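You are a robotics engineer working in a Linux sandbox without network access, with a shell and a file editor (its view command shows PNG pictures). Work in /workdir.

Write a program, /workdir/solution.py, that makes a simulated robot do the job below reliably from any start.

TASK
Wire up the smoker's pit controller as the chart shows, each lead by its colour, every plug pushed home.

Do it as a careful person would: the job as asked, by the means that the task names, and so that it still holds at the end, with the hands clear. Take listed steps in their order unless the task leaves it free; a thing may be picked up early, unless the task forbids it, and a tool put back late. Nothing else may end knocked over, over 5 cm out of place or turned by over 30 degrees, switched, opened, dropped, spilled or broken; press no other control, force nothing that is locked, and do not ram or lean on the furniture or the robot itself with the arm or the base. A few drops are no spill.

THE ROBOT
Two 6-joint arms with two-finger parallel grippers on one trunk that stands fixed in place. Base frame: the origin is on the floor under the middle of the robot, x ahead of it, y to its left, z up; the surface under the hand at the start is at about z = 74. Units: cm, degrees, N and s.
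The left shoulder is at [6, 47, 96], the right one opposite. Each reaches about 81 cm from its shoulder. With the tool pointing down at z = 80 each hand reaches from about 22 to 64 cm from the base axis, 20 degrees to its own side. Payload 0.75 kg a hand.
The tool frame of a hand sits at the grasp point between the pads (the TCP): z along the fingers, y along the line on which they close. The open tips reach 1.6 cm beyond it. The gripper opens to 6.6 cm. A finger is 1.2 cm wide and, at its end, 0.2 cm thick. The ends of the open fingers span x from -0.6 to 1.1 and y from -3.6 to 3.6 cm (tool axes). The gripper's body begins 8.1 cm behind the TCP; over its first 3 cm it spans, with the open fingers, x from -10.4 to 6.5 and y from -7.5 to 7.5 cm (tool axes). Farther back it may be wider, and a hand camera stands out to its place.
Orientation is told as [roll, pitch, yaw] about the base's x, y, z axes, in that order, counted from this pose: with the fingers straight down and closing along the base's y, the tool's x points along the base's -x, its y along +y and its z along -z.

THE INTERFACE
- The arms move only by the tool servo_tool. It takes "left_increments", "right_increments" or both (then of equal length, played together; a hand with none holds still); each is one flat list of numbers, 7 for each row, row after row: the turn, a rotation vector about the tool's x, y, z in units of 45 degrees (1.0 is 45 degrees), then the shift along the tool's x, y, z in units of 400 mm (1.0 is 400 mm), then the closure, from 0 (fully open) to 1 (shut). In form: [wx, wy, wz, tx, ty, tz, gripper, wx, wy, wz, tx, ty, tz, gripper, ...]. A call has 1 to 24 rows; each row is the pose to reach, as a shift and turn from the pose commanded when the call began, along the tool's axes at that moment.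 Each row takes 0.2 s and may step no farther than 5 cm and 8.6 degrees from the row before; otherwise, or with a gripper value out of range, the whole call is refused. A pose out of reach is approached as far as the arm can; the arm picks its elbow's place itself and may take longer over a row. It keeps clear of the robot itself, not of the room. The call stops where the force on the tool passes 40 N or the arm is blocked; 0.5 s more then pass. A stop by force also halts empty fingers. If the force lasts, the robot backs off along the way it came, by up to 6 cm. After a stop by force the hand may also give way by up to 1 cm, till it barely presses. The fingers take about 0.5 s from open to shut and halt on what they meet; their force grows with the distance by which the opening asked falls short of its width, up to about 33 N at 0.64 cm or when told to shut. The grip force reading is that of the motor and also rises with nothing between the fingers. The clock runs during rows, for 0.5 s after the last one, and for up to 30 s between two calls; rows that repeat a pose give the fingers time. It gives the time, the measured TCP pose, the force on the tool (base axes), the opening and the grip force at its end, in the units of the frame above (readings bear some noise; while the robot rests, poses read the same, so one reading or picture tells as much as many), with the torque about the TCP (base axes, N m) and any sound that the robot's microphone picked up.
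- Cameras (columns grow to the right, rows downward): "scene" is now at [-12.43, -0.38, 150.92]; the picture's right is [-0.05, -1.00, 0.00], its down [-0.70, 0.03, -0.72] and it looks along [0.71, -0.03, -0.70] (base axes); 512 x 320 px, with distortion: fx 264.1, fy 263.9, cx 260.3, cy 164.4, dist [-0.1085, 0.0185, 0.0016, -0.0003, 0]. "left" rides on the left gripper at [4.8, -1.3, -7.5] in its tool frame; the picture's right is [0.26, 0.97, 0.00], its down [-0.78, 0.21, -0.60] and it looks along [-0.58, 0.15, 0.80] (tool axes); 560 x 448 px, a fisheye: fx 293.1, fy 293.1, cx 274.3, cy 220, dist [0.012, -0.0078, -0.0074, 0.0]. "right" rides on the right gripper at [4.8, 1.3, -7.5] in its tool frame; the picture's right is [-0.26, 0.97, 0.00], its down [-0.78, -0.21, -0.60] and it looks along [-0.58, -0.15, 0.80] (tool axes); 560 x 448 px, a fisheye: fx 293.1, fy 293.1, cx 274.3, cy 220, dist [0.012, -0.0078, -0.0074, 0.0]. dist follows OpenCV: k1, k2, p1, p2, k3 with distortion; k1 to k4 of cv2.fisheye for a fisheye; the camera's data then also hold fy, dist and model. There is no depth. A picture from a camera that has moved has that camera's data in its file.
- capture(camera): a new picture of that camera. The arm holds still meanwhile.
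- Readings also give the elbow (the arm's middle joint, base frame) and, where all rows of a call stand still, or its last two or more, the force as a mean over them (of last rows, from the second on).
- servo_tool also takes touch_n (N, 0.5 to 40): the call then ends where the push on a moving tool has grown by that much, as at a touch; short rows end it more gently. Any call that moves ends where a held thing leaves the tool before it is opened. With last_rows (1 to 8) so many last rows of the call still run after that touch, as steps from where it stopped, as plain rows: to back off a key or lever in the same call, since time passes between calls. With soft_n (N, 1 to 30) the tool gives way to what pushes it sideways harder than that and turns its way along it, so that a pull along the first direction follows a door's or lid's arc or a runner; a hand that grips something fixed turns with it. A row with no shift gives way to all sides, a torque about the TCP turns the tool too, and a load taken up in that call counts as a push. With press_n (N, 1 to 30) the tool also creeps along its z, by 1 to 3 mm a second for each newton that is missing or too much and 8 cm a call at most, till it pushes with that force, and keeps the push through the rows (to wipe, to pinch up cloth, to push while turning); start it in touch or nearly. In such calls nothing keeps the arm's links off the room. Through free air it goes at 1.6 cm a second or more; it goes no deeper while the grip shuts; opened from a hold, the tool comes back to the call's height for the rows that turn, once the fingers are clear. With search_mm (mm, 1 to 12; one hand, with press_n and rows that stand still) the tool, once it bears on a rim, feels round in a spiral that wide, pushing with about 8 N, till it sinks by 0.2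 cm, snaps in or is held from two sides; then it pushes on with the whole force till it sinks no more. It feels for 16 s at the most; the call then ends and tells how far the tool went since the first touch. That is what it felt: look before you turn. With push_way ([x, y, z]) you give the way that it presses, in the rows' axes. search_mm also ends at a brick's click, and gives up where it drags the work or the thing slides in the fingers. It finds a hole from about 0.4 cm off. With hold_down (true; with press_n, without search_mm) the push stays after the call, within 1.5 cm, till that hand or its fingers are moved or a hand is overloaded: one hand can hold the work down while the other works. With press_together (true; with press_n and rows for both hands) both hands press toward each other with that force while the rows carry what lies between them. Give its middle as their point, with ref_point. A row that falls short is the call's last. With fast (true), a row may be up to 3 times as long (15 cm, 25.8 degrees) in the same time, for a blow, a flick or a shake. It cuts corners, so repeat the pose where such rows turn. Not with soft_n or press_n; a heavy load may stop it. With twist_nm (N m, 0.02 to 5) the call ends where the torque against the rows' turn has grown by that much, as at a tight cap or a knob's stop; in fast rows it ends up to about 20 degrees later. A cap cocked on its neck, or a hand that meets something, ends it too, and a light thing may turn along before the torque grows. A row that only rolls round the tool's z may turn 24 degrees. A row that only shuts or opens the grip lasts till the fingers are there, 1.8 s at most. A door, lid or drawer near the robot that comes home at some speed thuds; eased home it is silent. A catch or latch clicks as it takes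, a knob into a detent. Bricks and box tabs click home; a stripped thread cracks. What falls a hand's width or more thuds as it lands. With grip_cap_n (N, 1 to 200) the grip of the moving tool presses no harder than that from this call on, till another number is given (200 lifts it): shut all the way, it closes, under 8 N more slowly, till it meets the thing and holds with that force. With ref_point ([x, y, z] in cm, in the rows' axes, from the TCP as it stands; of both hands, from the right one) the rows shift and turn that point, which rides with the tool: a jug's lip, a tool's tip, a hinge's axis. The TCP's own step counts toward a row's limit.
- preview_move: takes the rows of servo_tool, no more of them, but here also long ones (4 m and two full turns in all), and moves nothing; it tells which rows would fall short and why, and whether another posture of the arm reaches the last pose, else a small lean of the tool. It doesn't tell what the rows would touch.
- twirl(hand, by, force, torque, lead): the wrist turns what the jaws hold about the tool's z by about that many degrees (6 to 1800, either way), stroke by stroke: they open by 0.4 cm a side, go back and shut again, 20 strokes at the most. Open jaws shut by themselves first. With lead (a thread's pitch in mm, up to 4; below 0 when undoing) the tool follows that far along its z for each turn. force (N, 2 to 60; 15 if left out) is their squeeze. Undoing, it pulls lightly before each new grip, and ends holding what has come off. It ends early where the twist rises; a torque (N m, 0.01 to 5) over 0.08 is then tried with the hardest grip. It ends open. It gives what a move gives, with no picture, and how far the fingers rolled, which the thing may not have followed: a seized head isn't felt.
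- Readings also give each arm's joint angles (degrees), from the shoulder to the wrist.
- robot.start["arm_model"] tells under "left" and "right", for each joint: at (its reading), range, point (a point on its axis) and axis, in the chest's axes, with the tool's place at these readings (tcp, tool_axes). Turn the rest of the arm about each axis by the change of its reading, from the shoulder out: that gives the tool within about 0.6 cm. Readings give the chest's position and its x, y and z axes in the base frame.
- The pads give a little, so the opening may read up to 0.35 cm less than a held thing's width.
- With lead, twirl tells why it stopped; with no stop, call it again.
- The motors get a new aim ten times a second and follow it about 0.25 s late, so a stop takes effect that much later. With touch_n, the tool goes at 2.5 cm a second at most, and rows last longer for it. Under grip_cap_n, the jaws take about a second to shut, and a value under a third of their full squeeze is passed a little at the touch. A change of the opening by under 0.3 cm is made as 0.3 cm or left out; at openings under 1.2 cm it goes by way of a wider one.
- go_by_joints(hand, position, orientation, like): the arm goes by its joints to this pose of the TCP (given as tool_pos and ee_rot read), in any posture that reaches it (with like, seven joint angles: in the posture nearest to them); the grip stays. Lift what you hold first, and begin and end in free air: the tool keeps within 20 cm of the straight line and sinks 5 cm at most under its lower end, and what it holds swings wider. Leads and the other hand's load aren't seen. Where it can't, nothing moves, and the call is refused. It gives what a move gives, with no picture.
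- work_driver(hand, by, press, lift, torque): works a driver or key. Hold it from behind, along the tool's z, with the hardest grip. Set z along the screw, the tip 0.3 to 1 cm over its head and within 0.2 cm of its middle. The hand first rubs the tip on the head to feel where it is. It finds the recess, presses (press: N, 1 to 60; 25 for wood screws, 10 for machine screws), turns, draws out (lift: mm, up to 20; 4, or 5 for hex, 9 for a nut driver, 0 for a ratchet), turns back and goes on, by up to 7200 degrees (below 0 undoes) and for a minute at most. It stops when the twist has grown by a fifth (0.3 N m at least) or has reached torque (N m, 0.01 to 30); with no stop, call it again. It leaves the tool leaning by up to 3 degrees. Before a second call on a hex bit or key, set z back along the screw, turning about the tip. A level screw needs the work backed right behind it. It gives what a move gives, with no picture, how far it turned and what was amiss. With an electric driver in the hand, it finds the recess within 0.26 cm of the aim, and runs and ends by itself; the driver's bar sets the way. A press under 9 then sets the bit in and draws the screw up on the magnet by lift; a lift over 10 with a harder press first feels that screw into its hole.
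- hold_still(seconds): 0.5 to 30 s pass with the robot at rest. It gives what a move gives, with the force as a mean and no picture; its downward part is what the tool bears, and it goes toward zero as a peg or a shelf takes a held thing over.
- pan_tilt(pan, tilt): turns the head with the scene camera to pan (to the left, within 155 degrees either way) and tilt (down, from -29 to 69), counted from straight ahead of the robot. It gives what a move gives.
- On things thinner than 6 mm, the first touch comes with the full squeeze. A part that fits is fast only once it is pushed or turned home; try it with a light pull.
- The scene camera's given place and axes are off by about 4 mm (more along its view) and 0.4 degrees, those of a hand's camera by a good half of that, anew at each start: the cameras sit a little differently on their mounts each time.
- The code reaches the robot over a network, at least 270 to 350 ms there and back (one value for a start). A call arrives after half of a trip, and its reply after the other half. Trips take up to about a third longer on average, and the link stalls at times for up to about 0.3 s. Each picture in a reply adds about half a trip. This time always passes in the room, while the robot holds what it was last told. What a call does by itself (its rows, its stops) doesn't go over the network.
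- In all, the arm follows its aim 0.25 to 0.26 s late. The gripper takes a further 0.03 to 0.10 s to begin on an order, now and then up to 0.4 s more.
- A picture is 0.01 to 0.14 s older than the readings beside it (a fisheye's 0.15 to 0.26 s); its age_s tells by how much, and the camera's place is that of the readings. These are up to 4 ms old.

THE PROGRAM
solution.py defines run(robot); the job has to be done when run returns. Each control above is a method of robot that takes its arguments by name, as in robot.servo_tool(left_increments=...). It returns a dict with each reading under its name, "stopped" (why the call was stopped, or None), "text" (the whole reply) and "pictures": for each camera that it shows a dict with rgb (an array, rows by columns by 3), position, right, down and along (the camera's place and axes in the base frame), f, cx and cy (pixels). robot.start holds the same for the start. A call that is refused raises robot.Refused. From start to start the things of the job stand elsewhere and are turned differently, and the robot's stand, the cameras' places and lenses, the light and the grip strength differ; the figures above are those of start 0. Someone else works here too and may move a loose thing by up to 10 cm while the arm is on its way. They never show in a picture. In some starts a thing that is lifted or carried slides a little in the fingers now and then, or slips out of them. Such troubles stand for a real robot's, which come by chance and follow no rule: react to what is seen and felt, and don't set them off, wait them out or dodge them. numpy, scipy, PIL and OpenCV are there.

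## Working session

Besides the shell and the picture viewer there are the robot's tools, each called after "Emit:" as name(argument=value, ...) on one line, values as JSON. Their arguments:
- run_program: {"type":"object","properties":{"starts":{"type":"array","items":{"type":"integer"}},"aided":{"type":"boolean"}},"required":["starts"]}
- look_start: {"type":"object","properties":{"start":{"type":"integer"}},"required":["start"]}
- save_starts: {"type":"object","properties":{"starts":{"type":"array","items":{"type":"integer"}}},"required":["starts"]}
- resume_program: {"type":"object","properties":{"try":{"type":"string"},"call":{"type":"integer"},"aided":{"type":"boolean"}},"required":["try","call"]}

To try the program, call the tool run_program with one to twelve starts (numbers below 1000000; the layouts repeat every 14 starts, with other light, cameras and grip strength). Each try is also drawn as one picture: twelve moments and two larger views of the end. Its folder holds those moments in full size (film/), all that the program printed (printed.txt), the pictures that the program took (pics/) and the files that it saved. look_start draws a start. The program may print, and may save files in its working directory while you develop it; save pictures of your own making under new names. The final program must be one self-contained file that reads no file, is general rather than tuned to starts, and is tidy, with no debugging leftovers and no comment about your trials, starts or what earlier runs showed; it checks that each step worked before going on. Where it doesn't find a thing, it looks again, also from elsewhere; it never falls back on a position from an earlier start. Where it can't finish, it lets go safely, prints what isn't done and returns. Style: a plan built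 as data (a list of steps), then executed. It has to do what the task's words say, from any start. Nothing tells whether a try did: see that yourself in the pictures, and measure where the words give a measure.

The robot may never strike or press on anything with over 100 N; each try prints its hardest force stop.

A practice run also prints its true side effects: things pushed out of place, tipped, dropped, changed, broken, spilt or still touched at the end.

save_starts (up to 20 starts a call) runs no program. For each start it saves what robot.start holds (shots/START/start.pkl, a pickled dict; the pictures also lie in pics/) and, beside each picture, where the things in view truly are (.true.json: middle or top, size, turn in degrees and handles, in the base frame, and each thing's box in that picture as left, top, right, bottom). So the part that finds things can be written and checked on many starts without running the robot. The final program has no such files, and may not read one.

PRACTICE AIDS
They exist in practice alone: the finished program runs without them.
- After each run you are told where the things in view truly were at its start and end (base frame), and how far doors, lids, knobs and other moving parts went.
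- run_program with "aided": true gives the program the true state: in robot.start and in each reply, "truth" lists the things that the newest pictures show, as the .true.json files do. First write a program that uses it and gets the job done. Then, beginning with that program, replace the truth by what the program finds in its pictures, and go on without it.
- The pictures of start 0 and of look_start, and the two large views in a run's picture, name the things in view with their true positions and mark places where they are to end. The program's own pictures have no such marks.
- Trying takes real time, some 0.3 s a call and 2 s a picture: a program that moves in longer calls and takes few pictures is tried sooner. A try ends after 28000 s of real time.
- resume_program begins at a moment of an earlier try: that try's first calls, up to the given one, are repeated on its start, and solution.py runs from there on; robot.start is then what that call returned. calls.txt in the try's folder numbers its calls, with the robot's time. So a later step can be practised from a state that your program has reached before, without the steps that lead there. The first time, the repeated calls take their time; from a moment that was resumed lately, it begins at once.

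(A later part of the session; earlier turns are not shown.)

```bash
cd /workdir && cat src/10_base.py src/20_view.py
```

```text
import collections
import contextlib
import functools
import itertools

import cv2
import numpy as np
from scipy import ndimage
from scipy.linalg import block_diag
from scipy.spatial.transform import Rotation

# Lengths are in cm and angles in degrees. Poses are 4 x 4 matrices.
# The board frame has its origin in the controller's MEAT socket, x into the
# sockets, y to the left and z up.

# What the chart asks for: the two sockets that each lead joins.
CHART = {
    "red": ("battery OUT", "controller POWER"),
    "yellow": ("hub PIT", "controller PIT"),
    "green": ("hub MEAT", "controller MEAT"),
    "black": ("blower FAN", "controller FAN"),
    "blue": ("damper MOTOR", "controller DAMPER"),
}

# The build of the board.
SOCKET_Y = {
    "battery OUT": 30.5, "hub PIT": 21.7, "hub MEAT": 17.3,
    "controller POWER": 8.4, "controller PIT": 4.2, "controller MEAT": 0.0,
    "controller FAN": -4.2, "controller DAMPER": -8.4,
    "blower FAN": -19.0, "damper MOTOR": -32.0,
}
SOCKET_HEIGHT = 78.5
TABLE = -4.5
PLATE = 1.03
CASES = [(28.3, 38.0, 7.5), (15.2, 24.2, 3.8), (-10.9, 10.9, 9.4), (-23.7, -14.8, 10.4), (-36.3, -28.5, 6.0)]  # y, y, top

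# The build of the plugs. A plug's frame lies in the middle of its body, x towards its tip.
BODY_LENGTH, BODY_HEIGHT, BODY_ROUNDING, BOOT_LENGTH = 2.8, 1.3, 0.25, 0.9
LYING_HEIGHT = TABLE + BODY_HEIGHT / 2
BODY_WIDTH = {"red": 1.3, "yellow": 1.3, "green": 1.3, "black": 1.3, "blue": 1.6}
PIN_LENGTH = {"red": 0.9, "yellow": 1.4, "green": 1.4, "black": 0.9, "blue": 1.3}


# ---------------------------------------------------------------- poses

def rotation(vector):
    return cv2.Rodrigues(np.radians(np.asarray(vector, float)))[0]


def rotation_vector(matrix):
    skew = np.array([matrix[2, 1] - matrix[1, 2], matrix[0, 2] - matrix[2, 0], matrix[1, 0] - matrix[0, 1]]) / 2
    sine, cosine = np.linalg.norm(skew), (np.trace(matrix) - 1) / 2
    if cosine < -0.9:
        return np.degrees(cv2.Rodrigues(np.ascontiguousarray(matrix))[0].ravel())
    return np.degrees(skew * np.arctan2(sine, cosine) / max(sine, 1e-12))


def pose(place=(0, 0, 0), axes=np.eye(3)):
    result = np.eye(4)
    result[:3, :3], result[:3, 3] = axes, place
    return result


def motion(six):
    """The pose of a shift (three numbers) and a rotation vector (three more)."""
    return pose(six[:3], rotation(six[3:]))


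def difference(a, b):
    """The six numbers for which a @ motion(them) is b."""
    step = inverse(a) @ b
    return np.r_[step[:3, 3], rotation_vector(step[:3, :3])]


def shortfall(goal, a):
    """The shift and the turn, along the axes of the frame that both are given in, which take `a` to `goal`."""
    return np.r_[goal[:3, 3] - a[:3, 3], rotation_vector(goal[:3, :3] @ a[:3, :3].T)]


def inverse(a):
    return pose(-a[:3, :3].T @ a[:3, 3], a[:3, :3].T)


def carry(a, points):
    return np.asarray(points, float) @ a[:3, :3].T + a[:3, 3]


def angles(roll=0.0, pitch=0.0, yaw=0.0):
    return rotation([0, 0, yaw]) @ rotation([0, pitch, 0]) @ rotation([roll, 0, 0])


def tool_axes(roll=0.0, pitch=0.0, yaw=0.0):
    return angles(roll, pitch, yaw) @ np.diag([-1.0, 1.0, -1.0])


def squared_up(matrix):
    u, _, vt = np.linalg.svd(matrix)
    return u @ vt


def unit(vectors):
    return vectors / np.maximum(np.linalg.norm(vectors, axis=-1, keepdims=True), 1e-9)


def heading(a):
    return np.degrees(np.arctan2(a[1, 0], a[0, 0]))


def tilt(a):
    """How far the x axis points down."""
    return -np.degrees(np.arcsin(np.clip(a[2, 0], -1, 1)))


def roll_of(a):
    return np.degrees(np.arctan2(a[2, 1], a[2, 2]))


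def levelled(a):
    return pose(a[:3, 3], angles(yaw=heading(a)))


def raised(a, height):
    return pose([0, 0, height]) @ a


def distance(a, b):
    return np.linalg.norm(a[:3, 3] - b[:3, 3])


def wrapped(angle):
    return (angle + 180) % 360 - 180


class Trouble(Exception):
    """A step did not work."""


# ---------------------------------------------------------------- pictures

class View:
    """One picture with its lens."""

    def __init__(self, picture):
        self.rgb = cv2.GaussianBlur(picture["rgb"].astype(np.float32), (0, 0), 0.7)
        self.size = np.array(self.rgb.shape[1::-1])
        self.focal = np.array([picture["f"], picture.get("fy", picture["f"])])
        self.centre = np.array([picture["cx"], picture["cy"]])
        self.dist = np.asarray(picture.get("dist", np.zeros(5)), float)
        self.fisheye = picture.get("model") == "fisheye"
        axes = np.column_stack([picture["right"], picture["down"], picture["along"]])
        self.camera = self.given = pose(picture["position"], squared_up(axes))
        self.hidden = np.zeros(self.rgb.shape[:2], np.uint8)

    def colours(self):
        return colour_channels(self)

    def pixels(self, points):
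        """Where points, given in the camera's frame, lie in the picture."""
        k = self.dist
        if self.fisheye:
            radius = np.hypot(points[..., 0], points[..., 1]) + 1e-9
            theta = np.minimum(np.arctan2(radius, points[..., 2]), 1.4)
            bent = theta * np.polyval([k[3], k[2], k[1], k[0], 1], theta ** 2)
            flat = points[..., :2] * (bent / radius)[..., None]
        else:
            x, y = points[..., 0] / points[..., 2], points[..., 1] / points[..., 2]
            r2 = x * x + y * y
            gain = np.polyval([k[4], k[1], k[0], 1], r2)
            flat = np.stack([x * gain + 2 * k[2] * x * y + k[3] * (r2 + 2 * x * x),
                             y * gain + 2 * k[3] * x * y + k[2] * (r2 + 2 * y * y)], -1)
        return flat * self.focal + self.centre

    def shows(self, uv, margin=3, hidden=None):
        """Which pixels lie within the picture and are not hidden."""
        inside = ((uv > margin) & (uv < self.size - 1 - margin)).all(-1)
        if self.fisheye:
            inside &= np.linalg.norm(uv - self.centre, axis=-1) < 1.03 * self.focal[0] - margin
        index = np.clip(np.round(uv).astype(int), 0, self.size - 1)
        return inside & ((self.hidden if hidden is None else hidden)[index[..., 1], index[..., 0]] == 0)

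    def shadow(self, corners):
        """The mask of a convex solid whose corners are given in the camera's frame."""
        corners = np.asarray(corners)
        rays = unit(corners)
        axis = unit(rays.mean(0))
        across = unit(np.cross(axis, [0, 1, 0]))
        flat = rays @ np.column_stack([across, np.cross(axis, across)]) / np.maximum(rays @ axis, 0.05)[:, None]
        ring = corners[cv2.convexHull(flat.astype(np.float32), returnPoints=False)[:, 0]]
        share = np.linspace(0, 1, 8, endpoint=False)[None, :, None]
        rim = ring[:, None] * (1 - share) + np.roll(ring, -1, 0)[:, None] * share
        mask = np.zeros_like(self.hidden)
        return cv2.fillPoly(mask, [np.round(self.pixels(rim.reshape(-1, 3))).astype(np.int32)], 1)


def top_view(view, image, xs, ys, z):
    """An image of the view as laid on the level plane at height z, with rows along xs and columns along ys."""
    x, y = np.meshgrid(xs, ys, indexing="ij")
    uv = view.pixels(carry(inverse(view.camera), np.stack([x, y, np.full_like(x, z)], -1))).astype(np.float32)
    return cv2.remap(image, uv[..., 0], uv[..., 1], cv2.INTER_LINEAR), view.shows(uv)


class Outline:
    """Points on the edges of a thing. Across each, its channel rises towards `rise`."""

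    def __init__(self):
        self.rows = np.zeros((0, 11))

    def line(self, a, b, rise, count, channel=0, noise=0.5):
        a, b = np.array(a, float), np.array(b, float)
        points = a + np.outer((np.arange(count) + 0.5) / count, b - a)
        rest = np.tile(np.r_[unit(b - a), rise, channel, noise], (count, 1))
        self.rows = np.vstack([self.rows, np.hstack([points, rest])])

    def panel(self, y0, y1, z0, z1, corner, counts, channel=0, sign=1):
        """A rectangle on the front of the board."""
        for z, way in ((z0, sign), (z1, -sign)):
            self.line([0, y0 + corner, z], [0, y1 - corner, z], [0, 0, way], counts[0], channel)
        for y, way in ((y0, sign), (y1, -sign)):
            self.line([0, y, z0 + corner], [0, y, z1 - corner], [0, way, 0], counts[1], channel)


# A thing in a view: `place` turns some numbers into its pose in the camera's frame, and `outline` turns that pose
# into the rows of an Outline. `hidden`, unless it is None, replaces the view's own mask.
Sight = collections.namedtuple("Sight", "view channels outline place hidden")


def find_edges(sight, numbers, reach):
    """Looks across each outline point for its edge."""
    view, channels, hidden, seen = sight.view, sight.channels, sight.hidden, sight.place(numbers)
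    rows = sight.outline(seen)
    uv = view.pixels(carry(seen, rows[:, :3]))
    along = unit(view.pixels(carry(seen, rows[:, :3] + 0.1 * rows[:, 3:6])) - uv)
    across = np.column_stack([-along[:, 1], along[:, 0]])
    rise = ((view.pixels(carry(seen, rows[:, :3] + 0.1 * rows[:, 6:9])) - uv) * across).sum(1)
    across *= np.sign(rise)[:, None]
    usable = view.shows(uv, 5, hidden) & (np.abs(rise) > 0.3)
    rows, uv, along, across = rows[usable], uv[usable], along[usable], across[usable]
    steps = np.arange(-reach - 2, reach + 2.1, 0.5)
    spread = np.outer(1.6 * rows[:, 10], [-2, -1, 0, 1, 2])
    grid = (uv[:, None, None] + steps[None, :, None, None] * across[:, None, None]
            + spread[:, None, :, None] * along[:, None, None])
    layer = np.broadcast_to(rows[:, 9, None, None], grid.shape[:3])
    profile = ndimage.map_coordinates(channels, [layer, grid[..., 1], grid[..., 0]], order=1, mode="nearest").mean(2)
    slope = profile[:, 6:] - profile[:, :-6]
    before, middle, after, steps = slope[:, :-2], slope[:, 1:-1], slope[:, 2:], steps[4:-4]
    peaks = (middle > before) & (middle >= after) & (middle > 0.55)
    best = np.arange(len(uv)), np.argmax(peaks * np.minimum(middle, 1.5) * np.exp(-0.5 * (steps / reach) ** 2), 1)
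    bend = np.minimum(before[best] - 2 * middle[best] + after[best], -1e-6)
    edge = uv + (steps[best[1]] + 0.25 * (before[best] - after[best]) / bend)[:, None] * across
    found = peaks[best] & view.shows(edge, 3, hidden)
    return rows[found], edge[found], across[found], len(rows)


class Fit:
    """Fits the numbers that place a thing to its edges in one sight or more.

    The numbers are expected near zero with the covariance `prior`.
    Blur may shift all edges inwards or outwards alike, by about `swell` pixels.
    """

    def __init__(self, sights, prior, reaches, start=None, swell=0.01):
        def misses(numbers):
            return numbers[-1] + np.concatenate([
                ((sight.view.pixels(carry(sight.place(numbers[:-1]), points[:, :3])) - edge) * across).sum(1)
                for sight, (points, edge, across, _) in zip(sights, edges)])

        firmness = block_diag(np.linalg.inv(prior), swell ** -2)
        values = np.r_[np.zeros(len(prior)) if start is None else start, 0.0]
        for reach in reaches:
            edges = [find_edges(sight, values[:-1], reach) for sight in sights]
            rows, miss = np.vstack([found[0] for found in edges]), misses(values)
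            slopes = np.column_stack([(misses(values + 0.01 * e) - miss) / 0.01 for e in np.eye(len(values))])
            for scale in (0.8, 0.5, 0.35, 0.35):
                weight = 1 / (1 + (miss / (scale * reach)) ** 2) ** 2 / (rows[:, 10] * max(1, reach / 3)) ** 2
                information = slopes.T @ (weight[:, None] * slopes) + firmness
                values = values - np.linalg.solve(information, slopes.T @ (weight * miss) + firmness @ values)
                miss = misses(values)
        self.values, self.covariance = values[:-1], np.linalg.inv(information)[:-1, :-1]
        self.matched, self.expected = rows[np.abs(miss) < 2.2 * rows[:, 10]], sum(found[3] for found in edges)
        self.share = len(self.matched) / max(self.expected, 1)


# ---------------------------------------------------------------- the board and the fingers

def board_outline():
    outline = Outline()
    for name, y in SOCKET_Y.items():
        outline.panel(y - PLATE, y + PLATE, -PLATE, PLATE, 0.25, (5, 5))
        if name in CHART["blue"]:
            outline.panel(y - 0.64, y + 0.64, -0.45, 0.45, 0.15, (2, 1), sign=-1)
    outline.panel(-2.49, 9.11, 3.48, 6.95, 0.3, (14, 5), channel=1)
    for y in (-4.56, -6.55, -8.55):
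        outline.panel(y - 0.85, y + 0.85, 4.18, 6.25, 0.3, (2, 2), channel=1)
    for low, high, _ in CASES:
        outline.line([0, low + 0.5, -3.13], [0, high - 0.5, -3.13], [0, 0, -1], int(high - low), 2, 1.0)
    outline.line([-0.53, -39.5, -4.37], [-0.53, 41, -4.37], [0, 0, 1], 64, 2, 1.0)
    return outline.rows


BOARD_OUTLINE = board_outline()
SOCKETS = np.array([[0, y, 0] for y in SOCKET_Y.values()])


def board_channels(view):
    """Channels in which the white plates, the display and the yellowish board stand out."""
    red, green, blue = np.moveaxis(view.rgb, -1, 0)
    return np.stack([view.rgb.min(-1) / 55, np.log(green + 10) / 0.35,
                     (2 * green - red - blue) / (red + green + blue + 20) / 0.05])


def finger_outline(opening):
    outline = Outline()
    for side in (1, -1):
        def at(x, y, z):
            return [x, side * (y + opening / 2), z]
        outline.line(at(-0.18, 0.0, 1.58), at(-2.15, 0.55, -3.96), [-1, 0, 0], 16)
        outline.line(at(0.82, 0.27, 1.57), at(1.45, 1.53, -1.48), [1, side, 0], 10)
        outline.line(at(0.0, 0.0, 1.635), at(0.65, 0.02, 1.655), [0, -0.3 * side, 1], 3)
    return outline.rows


# A finger as convex parts in the tool's frame, y counted outwards from the pad.
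FINGER_PARTS = [
    np.array([[-0.16, 0, 1.63], [0.81, 0, 1.66], [0.78, 0.2, 1.75], [-3.0, 0.78, -6.4], [2.0, 0.6, -5.0],
              [1.9, 2.4, -3.6], [-3.0, 2.6, -6.4]]),
    np.array([[x, y, z] for y in (0.8, 2.7) for x, z in ((2.0, -3.7), (2.7, -4.6), (2.5, -5.5), (1.2, -7.6), (-3.0, -7.6))]),
]
FINGER_HEEL = np.array([0.81, 0.0, 1.68])


def finger_mask(view, mount, opening, sides, margin):
    mask = np.zeros_like(view.hidden)
    for side in sides:
        for part in FINGER_PARTS:
            mask |= view.shadow(carry(inverse(mount), (part + [0, opening / 2, 0]) * [1, side, 1]))
    return cv2.dilate(mask, np.ones((2 * margin + 1, 2 * margin + 1), np.uint8))
```

```bash
cd /workdir && cat src/60_job.py
```

```text
# ---------------------------------------------------------------- the job

STATIONS = (36, 20, 7, -7, -20, -36)
MAP_XS, MAP_YS = np.arange(-31, -0.6, 0.25), np.arange(-62, 62, 0.25)
# Where a plug's tip is aimed, one try after the other: towards the arm's own side, and upwards.
AIMS = [(0.08, 0.02), (0.16, 0.04), (0.08, 0.14), (0, 0), (0.08, -0.12), (0.25, 0.1), (-0.1, 0.08)]
# The pushes in N, each with the depth that the tip must have reached for it.
PUSHES = [(8, -1), (14, 0.12), (19, 0.3), (24, 0.4), (29, 0.4), (36, 0.4)]
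HOME_GAP = 0.3
LEAD_REACH = 37     # how far a plug may be taken from the boot of its lead's other plug
TRAIL = pose([-6, 0, 3])     # from where a plug is brought to a spot on the table


class Job:
    def __init__(self, robot):
        self.robot = robot
        self.hands = {name: Hand(robot, name) for name in ("left", "right")}
        self.parked, self.ready = set(), []
        self.board = None
        self.seated, self.handled = set(), []
        self.last_seen = {colour: [] for colour in CHART}
        self.leads = {colour: np.zeros((len(MAP_XS), len(MAP_YS)), bool) for colour in CHART}

    # getting about

    def travel(self, hand, *goals):
        """Takes a hand to the poses given by way of free air, with the other arm out of the way."""
        for other in self.hands.values():
            if other is not hand:
                self.park(other)
        self.parked.discard(hand)
        detour = [aloft(hand.tool), aloft(goals[0])] if np.abs(difference(hand.tool, goals[0])).max() > 8 else []
        hand.move(*detour, *goals)

    def park(self, hand):
        if hand not in self.parked:
            hand.move(aloft(hand.tool), hand.from_base([30, 46 * hand.side, 96]), speed=4)
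            self.parked.add(hand)

    def anchors(self, colour):
        """Where the lead's cord leaves those of its plugs that are home."""
        return [np.array([-PLUGGED_LENGTH, SOCKET_Y[name], 0]) for name in CHART[colour] if name in self.seated]

    def overhead(self, hand, colour, tool):
        """The tool's pose raised as far as the arm and the lead allow, so that the cord does not sweep the table."""
        for height in (16, 13, 10, 7, 5):
            place = np.r_[tool[:2, 3], height]
            for anchor in self.anchors(colour):
                way = place[:2] - anchor[:2]
                place[:2] = anchor[:2] + way * min(1, np.sqrt(LEAD_REACH ** 2 - height ** 2) / np.linalg.norm(way))
            lifted = aloft(pose(place, tool[:3, :3]))
            if hand.ease(lifted) > 0.1:
                break
        return lifted

    def bring(self, hand, colour, behind, goal):
        """Carries a plug high over the other leads, and comes down behind the goal so that the cord trails."""
        hand.move(self.overhead(hand, colour, hand.tool), self.overhead(hand, colour, behind), behind, speed=2)
        hand.move(goal, speed=1.5)

    # finding things

    def find_the_board(self):
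        for hand in self.hands.values():
            hand.move(hand.from_base([30, 46 * hand.side, 96]), speed=4)
            self.parked.add(hand)
        for pan, down in ((0, 50), (0, 42), (10, 56), (-10, 46)):
            self.robot.pan_tilt(pan=pan, tilt=down)
            self.board = find_board(View(self.robot.capture(camera="scene")["pictures"]["scene"]))
            if self.board is not None:
                return
        raise Trouble("the board was not found")

    def calibrate(self, name):
        """Learns how the camera sits on the hand, and how far the arm's readings are off."""
        if self.board is None:
            raise Trouble(f"the {name} hand has no board to go by")
        hand = self.hands[name]
        hand.begin(self.board)
        for x, y, pitch in ((32, 36, 25), (34, 22, 25), (36, 44, 20)):
            self.travel(hand, hand.from_base([x, y * hand.side, 90], pitch=pitch))
            if hand.find_mount():
                break
        for x, y, z in ((33, 12, 98), (35, 20, 94), (36, 6, 93), (32, 26, 97)):
            hand.begin(self.board)
            self.travel(hand, hand.from_base([x, y * hand.side, z]))
            view = hand.look(search=True)
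            if view.located and all(self.look_at_board(hand, *spot) for spot in ((10, 10, 30), (16, -15, 20), (26, 0, 25))):
                for station in (36, 14):
                    view = self.survey(station * hand.side)
                    for colour in CHART:
                        self.last_seen[colour] += [plug for score, plug in find_plugs(view, colour) if score > CLEAR_SCORE]
                self.ready.append(hand)
                return
        raise Trouble(f"the {name} hand does not make out the board")

    @staticmethod
    def look_at_board(hand, y, yaw, pitch):
        hand.move(pose([-13, y * hand.side, 6], tool_axes(pitch=-pitch, yaw=yaw * hand.side)))
        return hand.look().located or hand.look(search=True).located

    def survey(self, y, x=32):
        """Looks down on the table from one station and notes where the leads lie."""
        hand = self.hands["left" if y > 0 else "right"]
        hand.closure = 0
        self.travel(hand, hand.from_base([x, y, 98]))
        view = hand.look()
        for colour, cells in self.leads.items():
            lead, shown = top_view(view, view.colours[colour], MAP_XS, MAP_YS, TABLE + 0.25)
            shown &= np.abs(MAP_YS - view.camera[1, 3]) < 30
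            cells[shown] = lead[shown] > 0.4
        return view

    def likely_y(self, colour):
        return np.mean([plug[1, 3] for plug in self.last_seen[colour]] or [SOCKET_Y[name] for name in CHART[colour]])

    def locate(self, colour, socket, mistaken):
        """The loose plug that suits this socket: the left plug for the left socket, so that the lead is not twisted."""
        free = [name for name in CHART[colour] if name not in self.seated]
        likely, found = self.likely_y(colour) + self.board[1], []
        for y in sorted(STATIONS, key=lambda y: abs(y - likely)):
            found = distinct(found + [(score, plug) for score, plug in find_plugs(self.survey(y), colour)
                                      if score > CLEAR_SCORE or all(distance(plug, other) > 2 for other in mistaken)])
            if sum(score > CLEAR_SCORE for score, _ in found) >= len(free):
                break
        if not found:
            raise Trouble(f"no loose {colour} plug is to be seen")
        plugs = sorted((plug for _, plug in found[:len(free)]), key=lambda plug: plug[1, 3])
        plug = plugs.pop(-1 if SOCKET_Y[socket] == max(SOCKET_Y[name] for name in free) else 0)
        self.last_seen[colour] = plugs or [plug]
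        return plug

    def examine(self, hand, colour, plug, tool):
        """Measures a plug from two places over it, with the fingers shut. Gives None if there is none."""
        hand.closure = 1
        above = tool @ HOVER
        self.travel(hand, max((raised(above @ pose([0, y, 0]), 1) for y in (5 * hand.side, -5 * hand.side)),
                              key=lambda aside: ease_at(hand, aside, self.seated)))
        side_view = hand.look()
        hand.move(above, speed=1.5)
        views = [hand.look(), side_view]
        for views in (views, views[::-1]):
            near = [other for _, other in find_plugs(views[0], colour, 0.75) if distance(other, plug) < 6]
            if near:
                return squared(colour, measure_plug(views, colour, min(near, key=lambda other: distance(other, plug))))
        return None

    # choosing how to take a plug

    def ease_of_picking(self, hand, tool):
        return min(ease_at(hand, tool, self.seated), hand.ease(tool @ HOVER))

    def best_way(self, ways, plug, favoured=None):
        """Of the ways into a socket, the best one that can also pick this plug up, rated for both. Or None."""
        rated = []
        for ease, hand, pitch in ways:
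            pick = self.ease_of_picking(hand, plug @ grip_pose(pitch))
            if pick > 0:
                rated.append(Way(min(pick, 0.6) + min(ease, 0.6) + 0.1 * (pick + ease) + 0.5 * (hand is favoured), hand, pitch))
        return max(rated, key=lambda way: way.ease, default=None)

    def free_spot(self, hand, colour, plug, grip, ways):
        """A place to lay the plug, clear of the other leads, from where it can be taken into its socket."""
        far = np.hypot(MAP_XS[:, None] - plug[0, 3], MAP_YS - plug[1, 3]) > 9
        others = np.any([cells & (far | (name != colour)) for name, cells in self.leads.items()], 0)
        room = cv2.distanceTransform((~others).astype(np.uint8), cv2.DIST_L2, 3) * 0.25
        rows, columns = np.nonzero(self.leads[colour] & far)
        rest = np.array([MAP_XS[rows].mean(), MAP_YS[columns].mean()]) if len(rows) > 20 else plug[:2, 3]
        spots = []
        for x, y, yaw in itertools.product(np.arange(-22, -8, 1.5), np.arange(-40, 40.1, 1.5), (-40, -20, 0, 20, 40)):
            spot = lying(x, y, yaw)
            if distance(spot, plug) > 4 and all(np.linalg.norm(spot[:3, 3] - end) < LEAD_REACH - 3 for end in self.anchors(colour)):
                cells = (carry(spot, np.outer(np.arange(-4, 4), [1, 0, 0]))[:, :2] - [MAP_XS[0], MAP_YS[0]]) / 0.25
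                clear = min((room[tuple(cells.astype(int).T)] + [1.5, 1, 0, 0, 0, 0, 0, 0]).min(), 3)
                bend = abs(wrapped(np.degrees(np.arctan2(y - rest[1], x - rest[0])) - yaw))
                spots.append((clear + 0.08 * min(-x, 16) - 0.03 * distance(spot, plug) - 0.012 * bend, spot))
        best = (-np.inf, None)
        for worth, spot in sorted(spots, key=lambda pair: -pair[0]):
            if worth + 2.8 < best[0]:
                break
            if ease_at(hand, spot @ grip, self.seated) > 0 and ease_at(hand, spot @ TRAIL @ grip) > 0:
                way = self.best_way(ways, spot)
                if way and worth + 2 * way.ease > best[0]:
                    best = (worth + 2 * way.ease, spot)
        return best[1]

    def choose(self, colour, plug, ways, failures, favoured=None):
        """The hand, the tool's pose and the hold for taking up a plug, and the spot to lay it if it lies awkwardly."""
        holds = holds_on(colour)
        way = None if failures else self.best_way(ways, plug, favoured)
        if way:
            return way.hand, plug @ grip_pose(way.pitch), holds[0], None
        for index in range(failures, failures + len(holds)):
            hold, options = holds[index % len(holds)], []
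            for hand, pitch, turn in itertools.product(self.ready, range(2, 43, 4), (0, 180)):
                tool = levelled(plug @ pose([hold.along, 0, 0])) @ grip_pose(pitch, turn, hold.height)
                ease = self.ease_of_picking(hand, tool)
                if ease > 0:
                    options.append((min(ease, 0.7) + 0.5 * (hand is favoured) - 0.01 * abs(pitch - 26) - turn / 180, hand, tool))
            for _, hand, tool in sorted(options, key=lambda option: -option[0])[:12]:
                spot = self.free_spot(hand, colour, plug, inverse(laid_flat(plug)) @ tool, ways)
                if spot is not None:
                    return hand, tool, hold, spot
        raise Trouble(f"the {colour} plug is out of reach")

    # handling a plug

    def pick(self, hand, colour, plug, tool, hold):
        """Grips a plug from above. The fingers open only just over it, so as to part other cords."""
        rear = 1.5 * abs(plug[2, 0])
        if np.abs(difference(hand.tool, tool @ HOVER)).max() > 8:
            self.travel(hand, tool @ HOVER)
        hand.move(raised(tool, 3.2 + rear), raised(tool, 2.4 + rear), speed=1)
        seen, fit = fit_plug([hand.look()], colour, plug, [0.3, 0.3, 0.05, 1, 1, 5], (9, 6, 4, 2))
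        if fit.share > 0.3:
            plug, tool = seen, seen @ inverse(plug) @ tool
        meant, tool = inverse(tool) @ plug, over_table(tool)
        hand.creep(raised(tool, 1.7 + rear), raised(tool, 1.15 + rear))
        hand.set_fingers(hold.thickness + 1.1)
        hand.creep(*(raised(tool, height) for height in np.arange(0, 1 + rear, 0.55)[::-1]))
        held = meant @ motion(difference(meant, inverse(hand.tool) @ plug) * [1, 0, 1, 0, 1, 0])
        hand.set_fingers(0)
        if hand.stopped or hand.opening < 0.15:
            raise Trouble(f"the fingers missed the {colour} plug")
        hand.held = hand.gripped = held

    @staticmethod
    def check_grip(hand, colour):
        if not -0.25 < hand.opening - BODY_WIDTH[colour] < 0.05:
            raise Trouble(f"the fingers do not hold the {colour} plug alone")

    def watch_plug(self, hand, colour):
        """Looks how the plug sits in the fingers, in which it may have slid."""
        view = hand.look()
        self.check_grip(hand, colour)
        near_finger = finger_mask(view, hand.mount, hand.opening, (-hand.side,), 1)
        expected = hand.tool @ hand.gripped
        firm, fit = fit_plug([view], colour, expected, [0.2, 0.05, 0.12, 0.5, 2, 0.7], (9, 6, 4, 2), near_finger)
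        loose, other = fit_plug([view], colour, expected, [0.6, 0.05, 0.4, 0.5, 10, 0.7], (20, 14, 9, 6, 4, 2), near_finger)
        if len(other.matched) > 1.2 * len(fit.matched) + 3:
            hand.held = hand.gripped = inverse(hand.tool) @ loose
        else:
            hand.held = inverse(hand.tool) @ firm

    def lay_down(self, hand, colour, spot, grip):
        self.bring(hand, colour, spot @ TRAIL @ grip, raised(spot, 1.2) @ grip)
        hand.creep(raised(spot, 0.2) @ grip)
        self.let_go(hand)

    @staticmethod
    def let_go(hand):
        hand.set_fingers(max(hand.opening + 1.2, 2.4))
        hand.held = None
        hand.move(hand.tool @ pose([0, 0, -5]), speed=1.5)

    def fetch(self, colour, socket, ways):
        """Takes up the plug for a socket. One that lies awkwardly is first laid elsewhere. Gives the hand and the origin."""
        plug, mistaken, failures = None, [], 0
        for _ in range(10):
            expected = self.locate(colour, socket, mistaken) if plug is None else plug
            examiner, tool, _, _ = self.choose(colour, expected, ways, failures)
            plug = self.examine(examiner, colour, expected, tool)
            if plug is None:
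                mistaken.append(expected)
                continue
            hand, tool, hold, spot = self.choose(colour, plug, ways, failures, examiner)
            if hand is not examiner:
                continue
            try:
                self.pick(hand, colour, plug, tool, hold)
                if spot is None:
                    self.check_grip(hand, colour)
                hand.move(pose(angles(yaw=heading(plug)) @ [-1.5, 0, 4]) @ hand.tool, speed=1.5)
                if spot is None:
                    return hand, laid_flat(plug)
                self.lay_down(hand, colour, spot, inverse(laid_flat(plug)) @ tool)
                plug, failures = spot, 0
            except Trouble as trouble:
                print(f"{trouble}; trying again")
                self.let_go(hand)
                plug, failures = None, failures + 1
        raise Trouble(f"the {colour} plug could not be picked up")

    # plugging in

    def draw_free(self, hand, colour):
        """Draws a lead out to the side if it lies across a plugged one that is too far off to stay hooked with it."""
        for other, ends in CHART.items():
            apart = sum(SOCKET_Y[name] for name in CHART[colour]) - sum(SOCKET_Y[name] for name in ends)
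            near = cv2.dilate(self.leads[other].astype(np.uint8), np.ones((11, 11), np.uint8))
            if self.seated.issuperset(ends) and apart * hand.side > 50 and (near & self.leads[colour]).sum() > 3:
                x, grip = max(-20, TABLE_EDGE + 10 - self.board[0]), inverse(hand.held)
                hand.move(self.overhead(hand, colour, hand.tool), speed=2)
                hand.move(*(pose([x, y * hand.side, 14], angles(yaw=30 * hand.side)) @ grip for y in (26, 50)), speed=1.3)
                self.last_seen[colour] = [lying(x, 8 * hand.side, 0)]
                return

    @staticmethod
    def depth(hand, colour):
        """How far the tip of the plug in the hand has gone into its socket."""
        return carry(hand.tool @ hand.held, tip_of(colour))[0]

    def push_home(self, hand, colour):
        """Pushes the plug harder and harder, wiggling it a little, until it snaps in. Then takes the load off."""
        middle, last = hand.held[:3, 3], 0
        sway = [(5 * np.sin(turn), 5 * np.cos(turn)) for turn in np.radians(np.arange(0, 360, 45))]
        for push, least_depth in PUSHES:
            if "snap" in hand.sounds or self.depth(hand, colour) < least_depth:
                break
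            ramp = [(force, 0, 0) for force in np.linspace(last, push, 4)[1:]]
            hand.lean(middle, ramp + [(push, *side) for side in sway] + [(push, 0, 0)] * 2)
            last = 0 if hand.stopped else push
        hand.lean(middle, [(0.5 * last, 0, 0)] + [(-2, 0, 0)] * 3)
        return "snap" in hand.sounds

    def withdraw(self, hand, colour):
        hand.move(pose([-1.5 - self.depth(hand, colour), 0, 0]) @ hand.tool, speed=0.6)

    def insert(self, hand, colour, socket):
        """Brings the plug up to the socket in small steps and pushes it home. After a miss it aims a little aside."""
        def tool(gap):
            return before_socket(colour, socket, gap, (outwards * hand.side, upwards)) @ inverse(hand.held)

        for outwards, upwards in AIMS:
            hand.move(tool(3.2), speed=1.5)
            for gaps in ((2.5,), (1.8, 1.25)):
                hand.creep(*map(tool, gaps))
                self.watch_plug(hand, colour)
                if ease_of_plugging(hand, colour, socket, inverse(hand.held), slack=0.4) < -0.5:
                    raise Trouble(f"the {colour} plug has turned in the fingers")
            hand.sounds.discard("snap")
            hand.creep(*map(tool, (0.9, 0.6, 0.35, 0.12, -0.25)))
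            if self.push_home(hand, colour):
                return
            self.withdraw(hand, colour)
        raise Trouble(f"the {colour} plug does not go into {socket}")

    def put_away(self, hand, colour, origin, ways):
        """Lays down the plug after a mishap. One that is stuck in its socket is left there."""
        if hand.opening < 0.15 or self.depth(hand, colour) > 0.15:
            self.let_go(hand)
        else:
            grip = inverse(hand.gripped)
            spot = self.free_spot(hand, colour, origin, grip, ways)
            self.lay_down(hand, colour, origin if spot is None else spot, grip)

    def gap_at(self, hand, colour, socket, grip):
        """How far a plug of this colour stands out of the socket, or None if none is seen there."""
        home = in_socket(colour, socket)
        hand.closure = 1 - (BODY_WIDTH[colour] + 1.2) / FULL_OPENING
        for shift in ([0, 0, -5], [0, 2 * hand.side, -8], [0, -2 * hand.side, -8]):
            self.travel(hand, home @ grip @ pose(shift))
            view = hand.look()
            plug, fit = max((fit_plug([view], colour, pose([-out, 0, 0]) @ home, spread, (9, 6, 4, 2)) for out, spread in
                             ((0, [0.4, 0.03, 0.03, 10, 1, 1]), (0.8, [0.4, 0.05, 0.06, 10, 2, 2]))),
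                            key=lambda result: len(result[1].matched))
            if view.located and fit.share > 0.4 and fit.expected > 15:
                return home[0, 3] - plug[0, 3]
        return None

    @staticmethod
    def take_hold(hand, colour, socket, grip, gap):
        """Grips a plug that stands out of its socket by `gap`."""
        tool = pose([-gap, 0, 0]) @ in_socket(colour, socket) @ grip
        hand.move(tool @ pose([0, 0, -4]), speed=1.5)
        hand.creep(*(tool @ pose([0, 0, -back]) for back in (3, 2, 1.2, 0.5, 0)))
        hand.set_fingers(0)
        hand.held = hand.gripped = inverse(grip)
        hand.sounds.discard("snap")

    def plug_in(self, colour, socket):
        """Sees to it that a plug of this colour is home in the socket."""
        ways = ways_into(self.ready, colour, socket)
        if not ways:
            raise Trouble(f"{socket} is out of reach")
        best = max(ways, key=lambda way: way.ease)
        hand, grip = best.hand, grip_pose(best.pitch)
        for tries_left in range(5, -1, -1):
            gap = self.gap_at(hand, colour, socket, grip) if socket in self.handled else None
            if gap is not None and gap < HOME_GAP:
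                self.seated.add(socket)
                return
            self.seated.discard(socket)
            if not tries_left:
                raise Trouble(f"the {colour} lead could not be plugged into {socket}")
            if gap is None:
                hand, origin = self.fetch(colour, socket, ways)
                grip = inverse(hand.gripped)
            else:
                origin = lying(-12, SOCKET_Y[socket], 0)
                self.take_hold(hand, colour, socket, grip, gap)
            self.handled.append(socket)
            try:
                if gap is None:
                    if not self.anchors(colour):
                        self.draw_free(hand, colour)
                    self.bring(hand, colour, *(before_socket(colour, socket, away, (0, up)) @ inverse(hand.held)
                                               for away, up in ((11, 2), (4.5, 1))))
                    self.insert(hand, colour, socket)
                elif not self.push_home(hand, colour):
                    self.withdraw(hand, colour)
                    self.insert(hand, colour, socket)
                self.let_go(hand)
            except Trouble as trouble:
                print(f"{trouble}; trying again")
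                self.put_away(hand, colour, origin, ways)

    def wire(self, colour):
        """Plugs in both ends of a lead, first the one that has farther to go."""
        for socket in sorted(CHART[colour], key=lambda name: -abs(SOCKET_Y[name] - self.likely_y(colour))):
            self.attempt(Job.plug_in, colour, socket)

    def check_wiring(self):
        """Goes over all sockets again, until a round finds nothing to mend."""
        for _ in range(3):
            count = len(self.handled)
            for colour, socket in sorted(WIRING, key=lambda pair: SOCKET_Y[pair[1]]):
                self.attempt(Job.plug_in, colour, socket)
            if len(self.handled) == count:
                return

    def rest(self):
        for hand in self.hands.values():
            self.park(hand)

    def attempt(self, step, *details):
        """Runs a step. If it fails, the hands are left empty."""
        try:
            step(self, *details)
        except (Trouble, self.robot.Refused) as trouble:
            print(trouble)
            for hand in self.hands.values():
                if hand.held is not None:
                    with contextlib.suppress(Trouble, self.robot.Refused):
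                        self.let_go(hand)


WIRING = [(colour, socket) for colour, sockets in CHART.items() for socket in sockets]
PLAN = [
    (Job.find_the_board,),
    (Job.calibrate, "left"),
    (Job.calibrate, "right"),
    (Job.wire, "blue"),
    (Job.wire, "red"),
    (Job.wire, "green"),
    (Job.wire, "yellow"),
    (Job.wire, "black"),
    (Job.check_wiring,),
    (Job.rest,),
]


def run(robot):
    job = Job(robot)
    for step, *details in PLAN:
        job.attempt(step, *details)
    for colour, socket in WIRING:
        if socket not in job.seated:
            print(f"Not done: no {colour} plug is home in {socket}")
```

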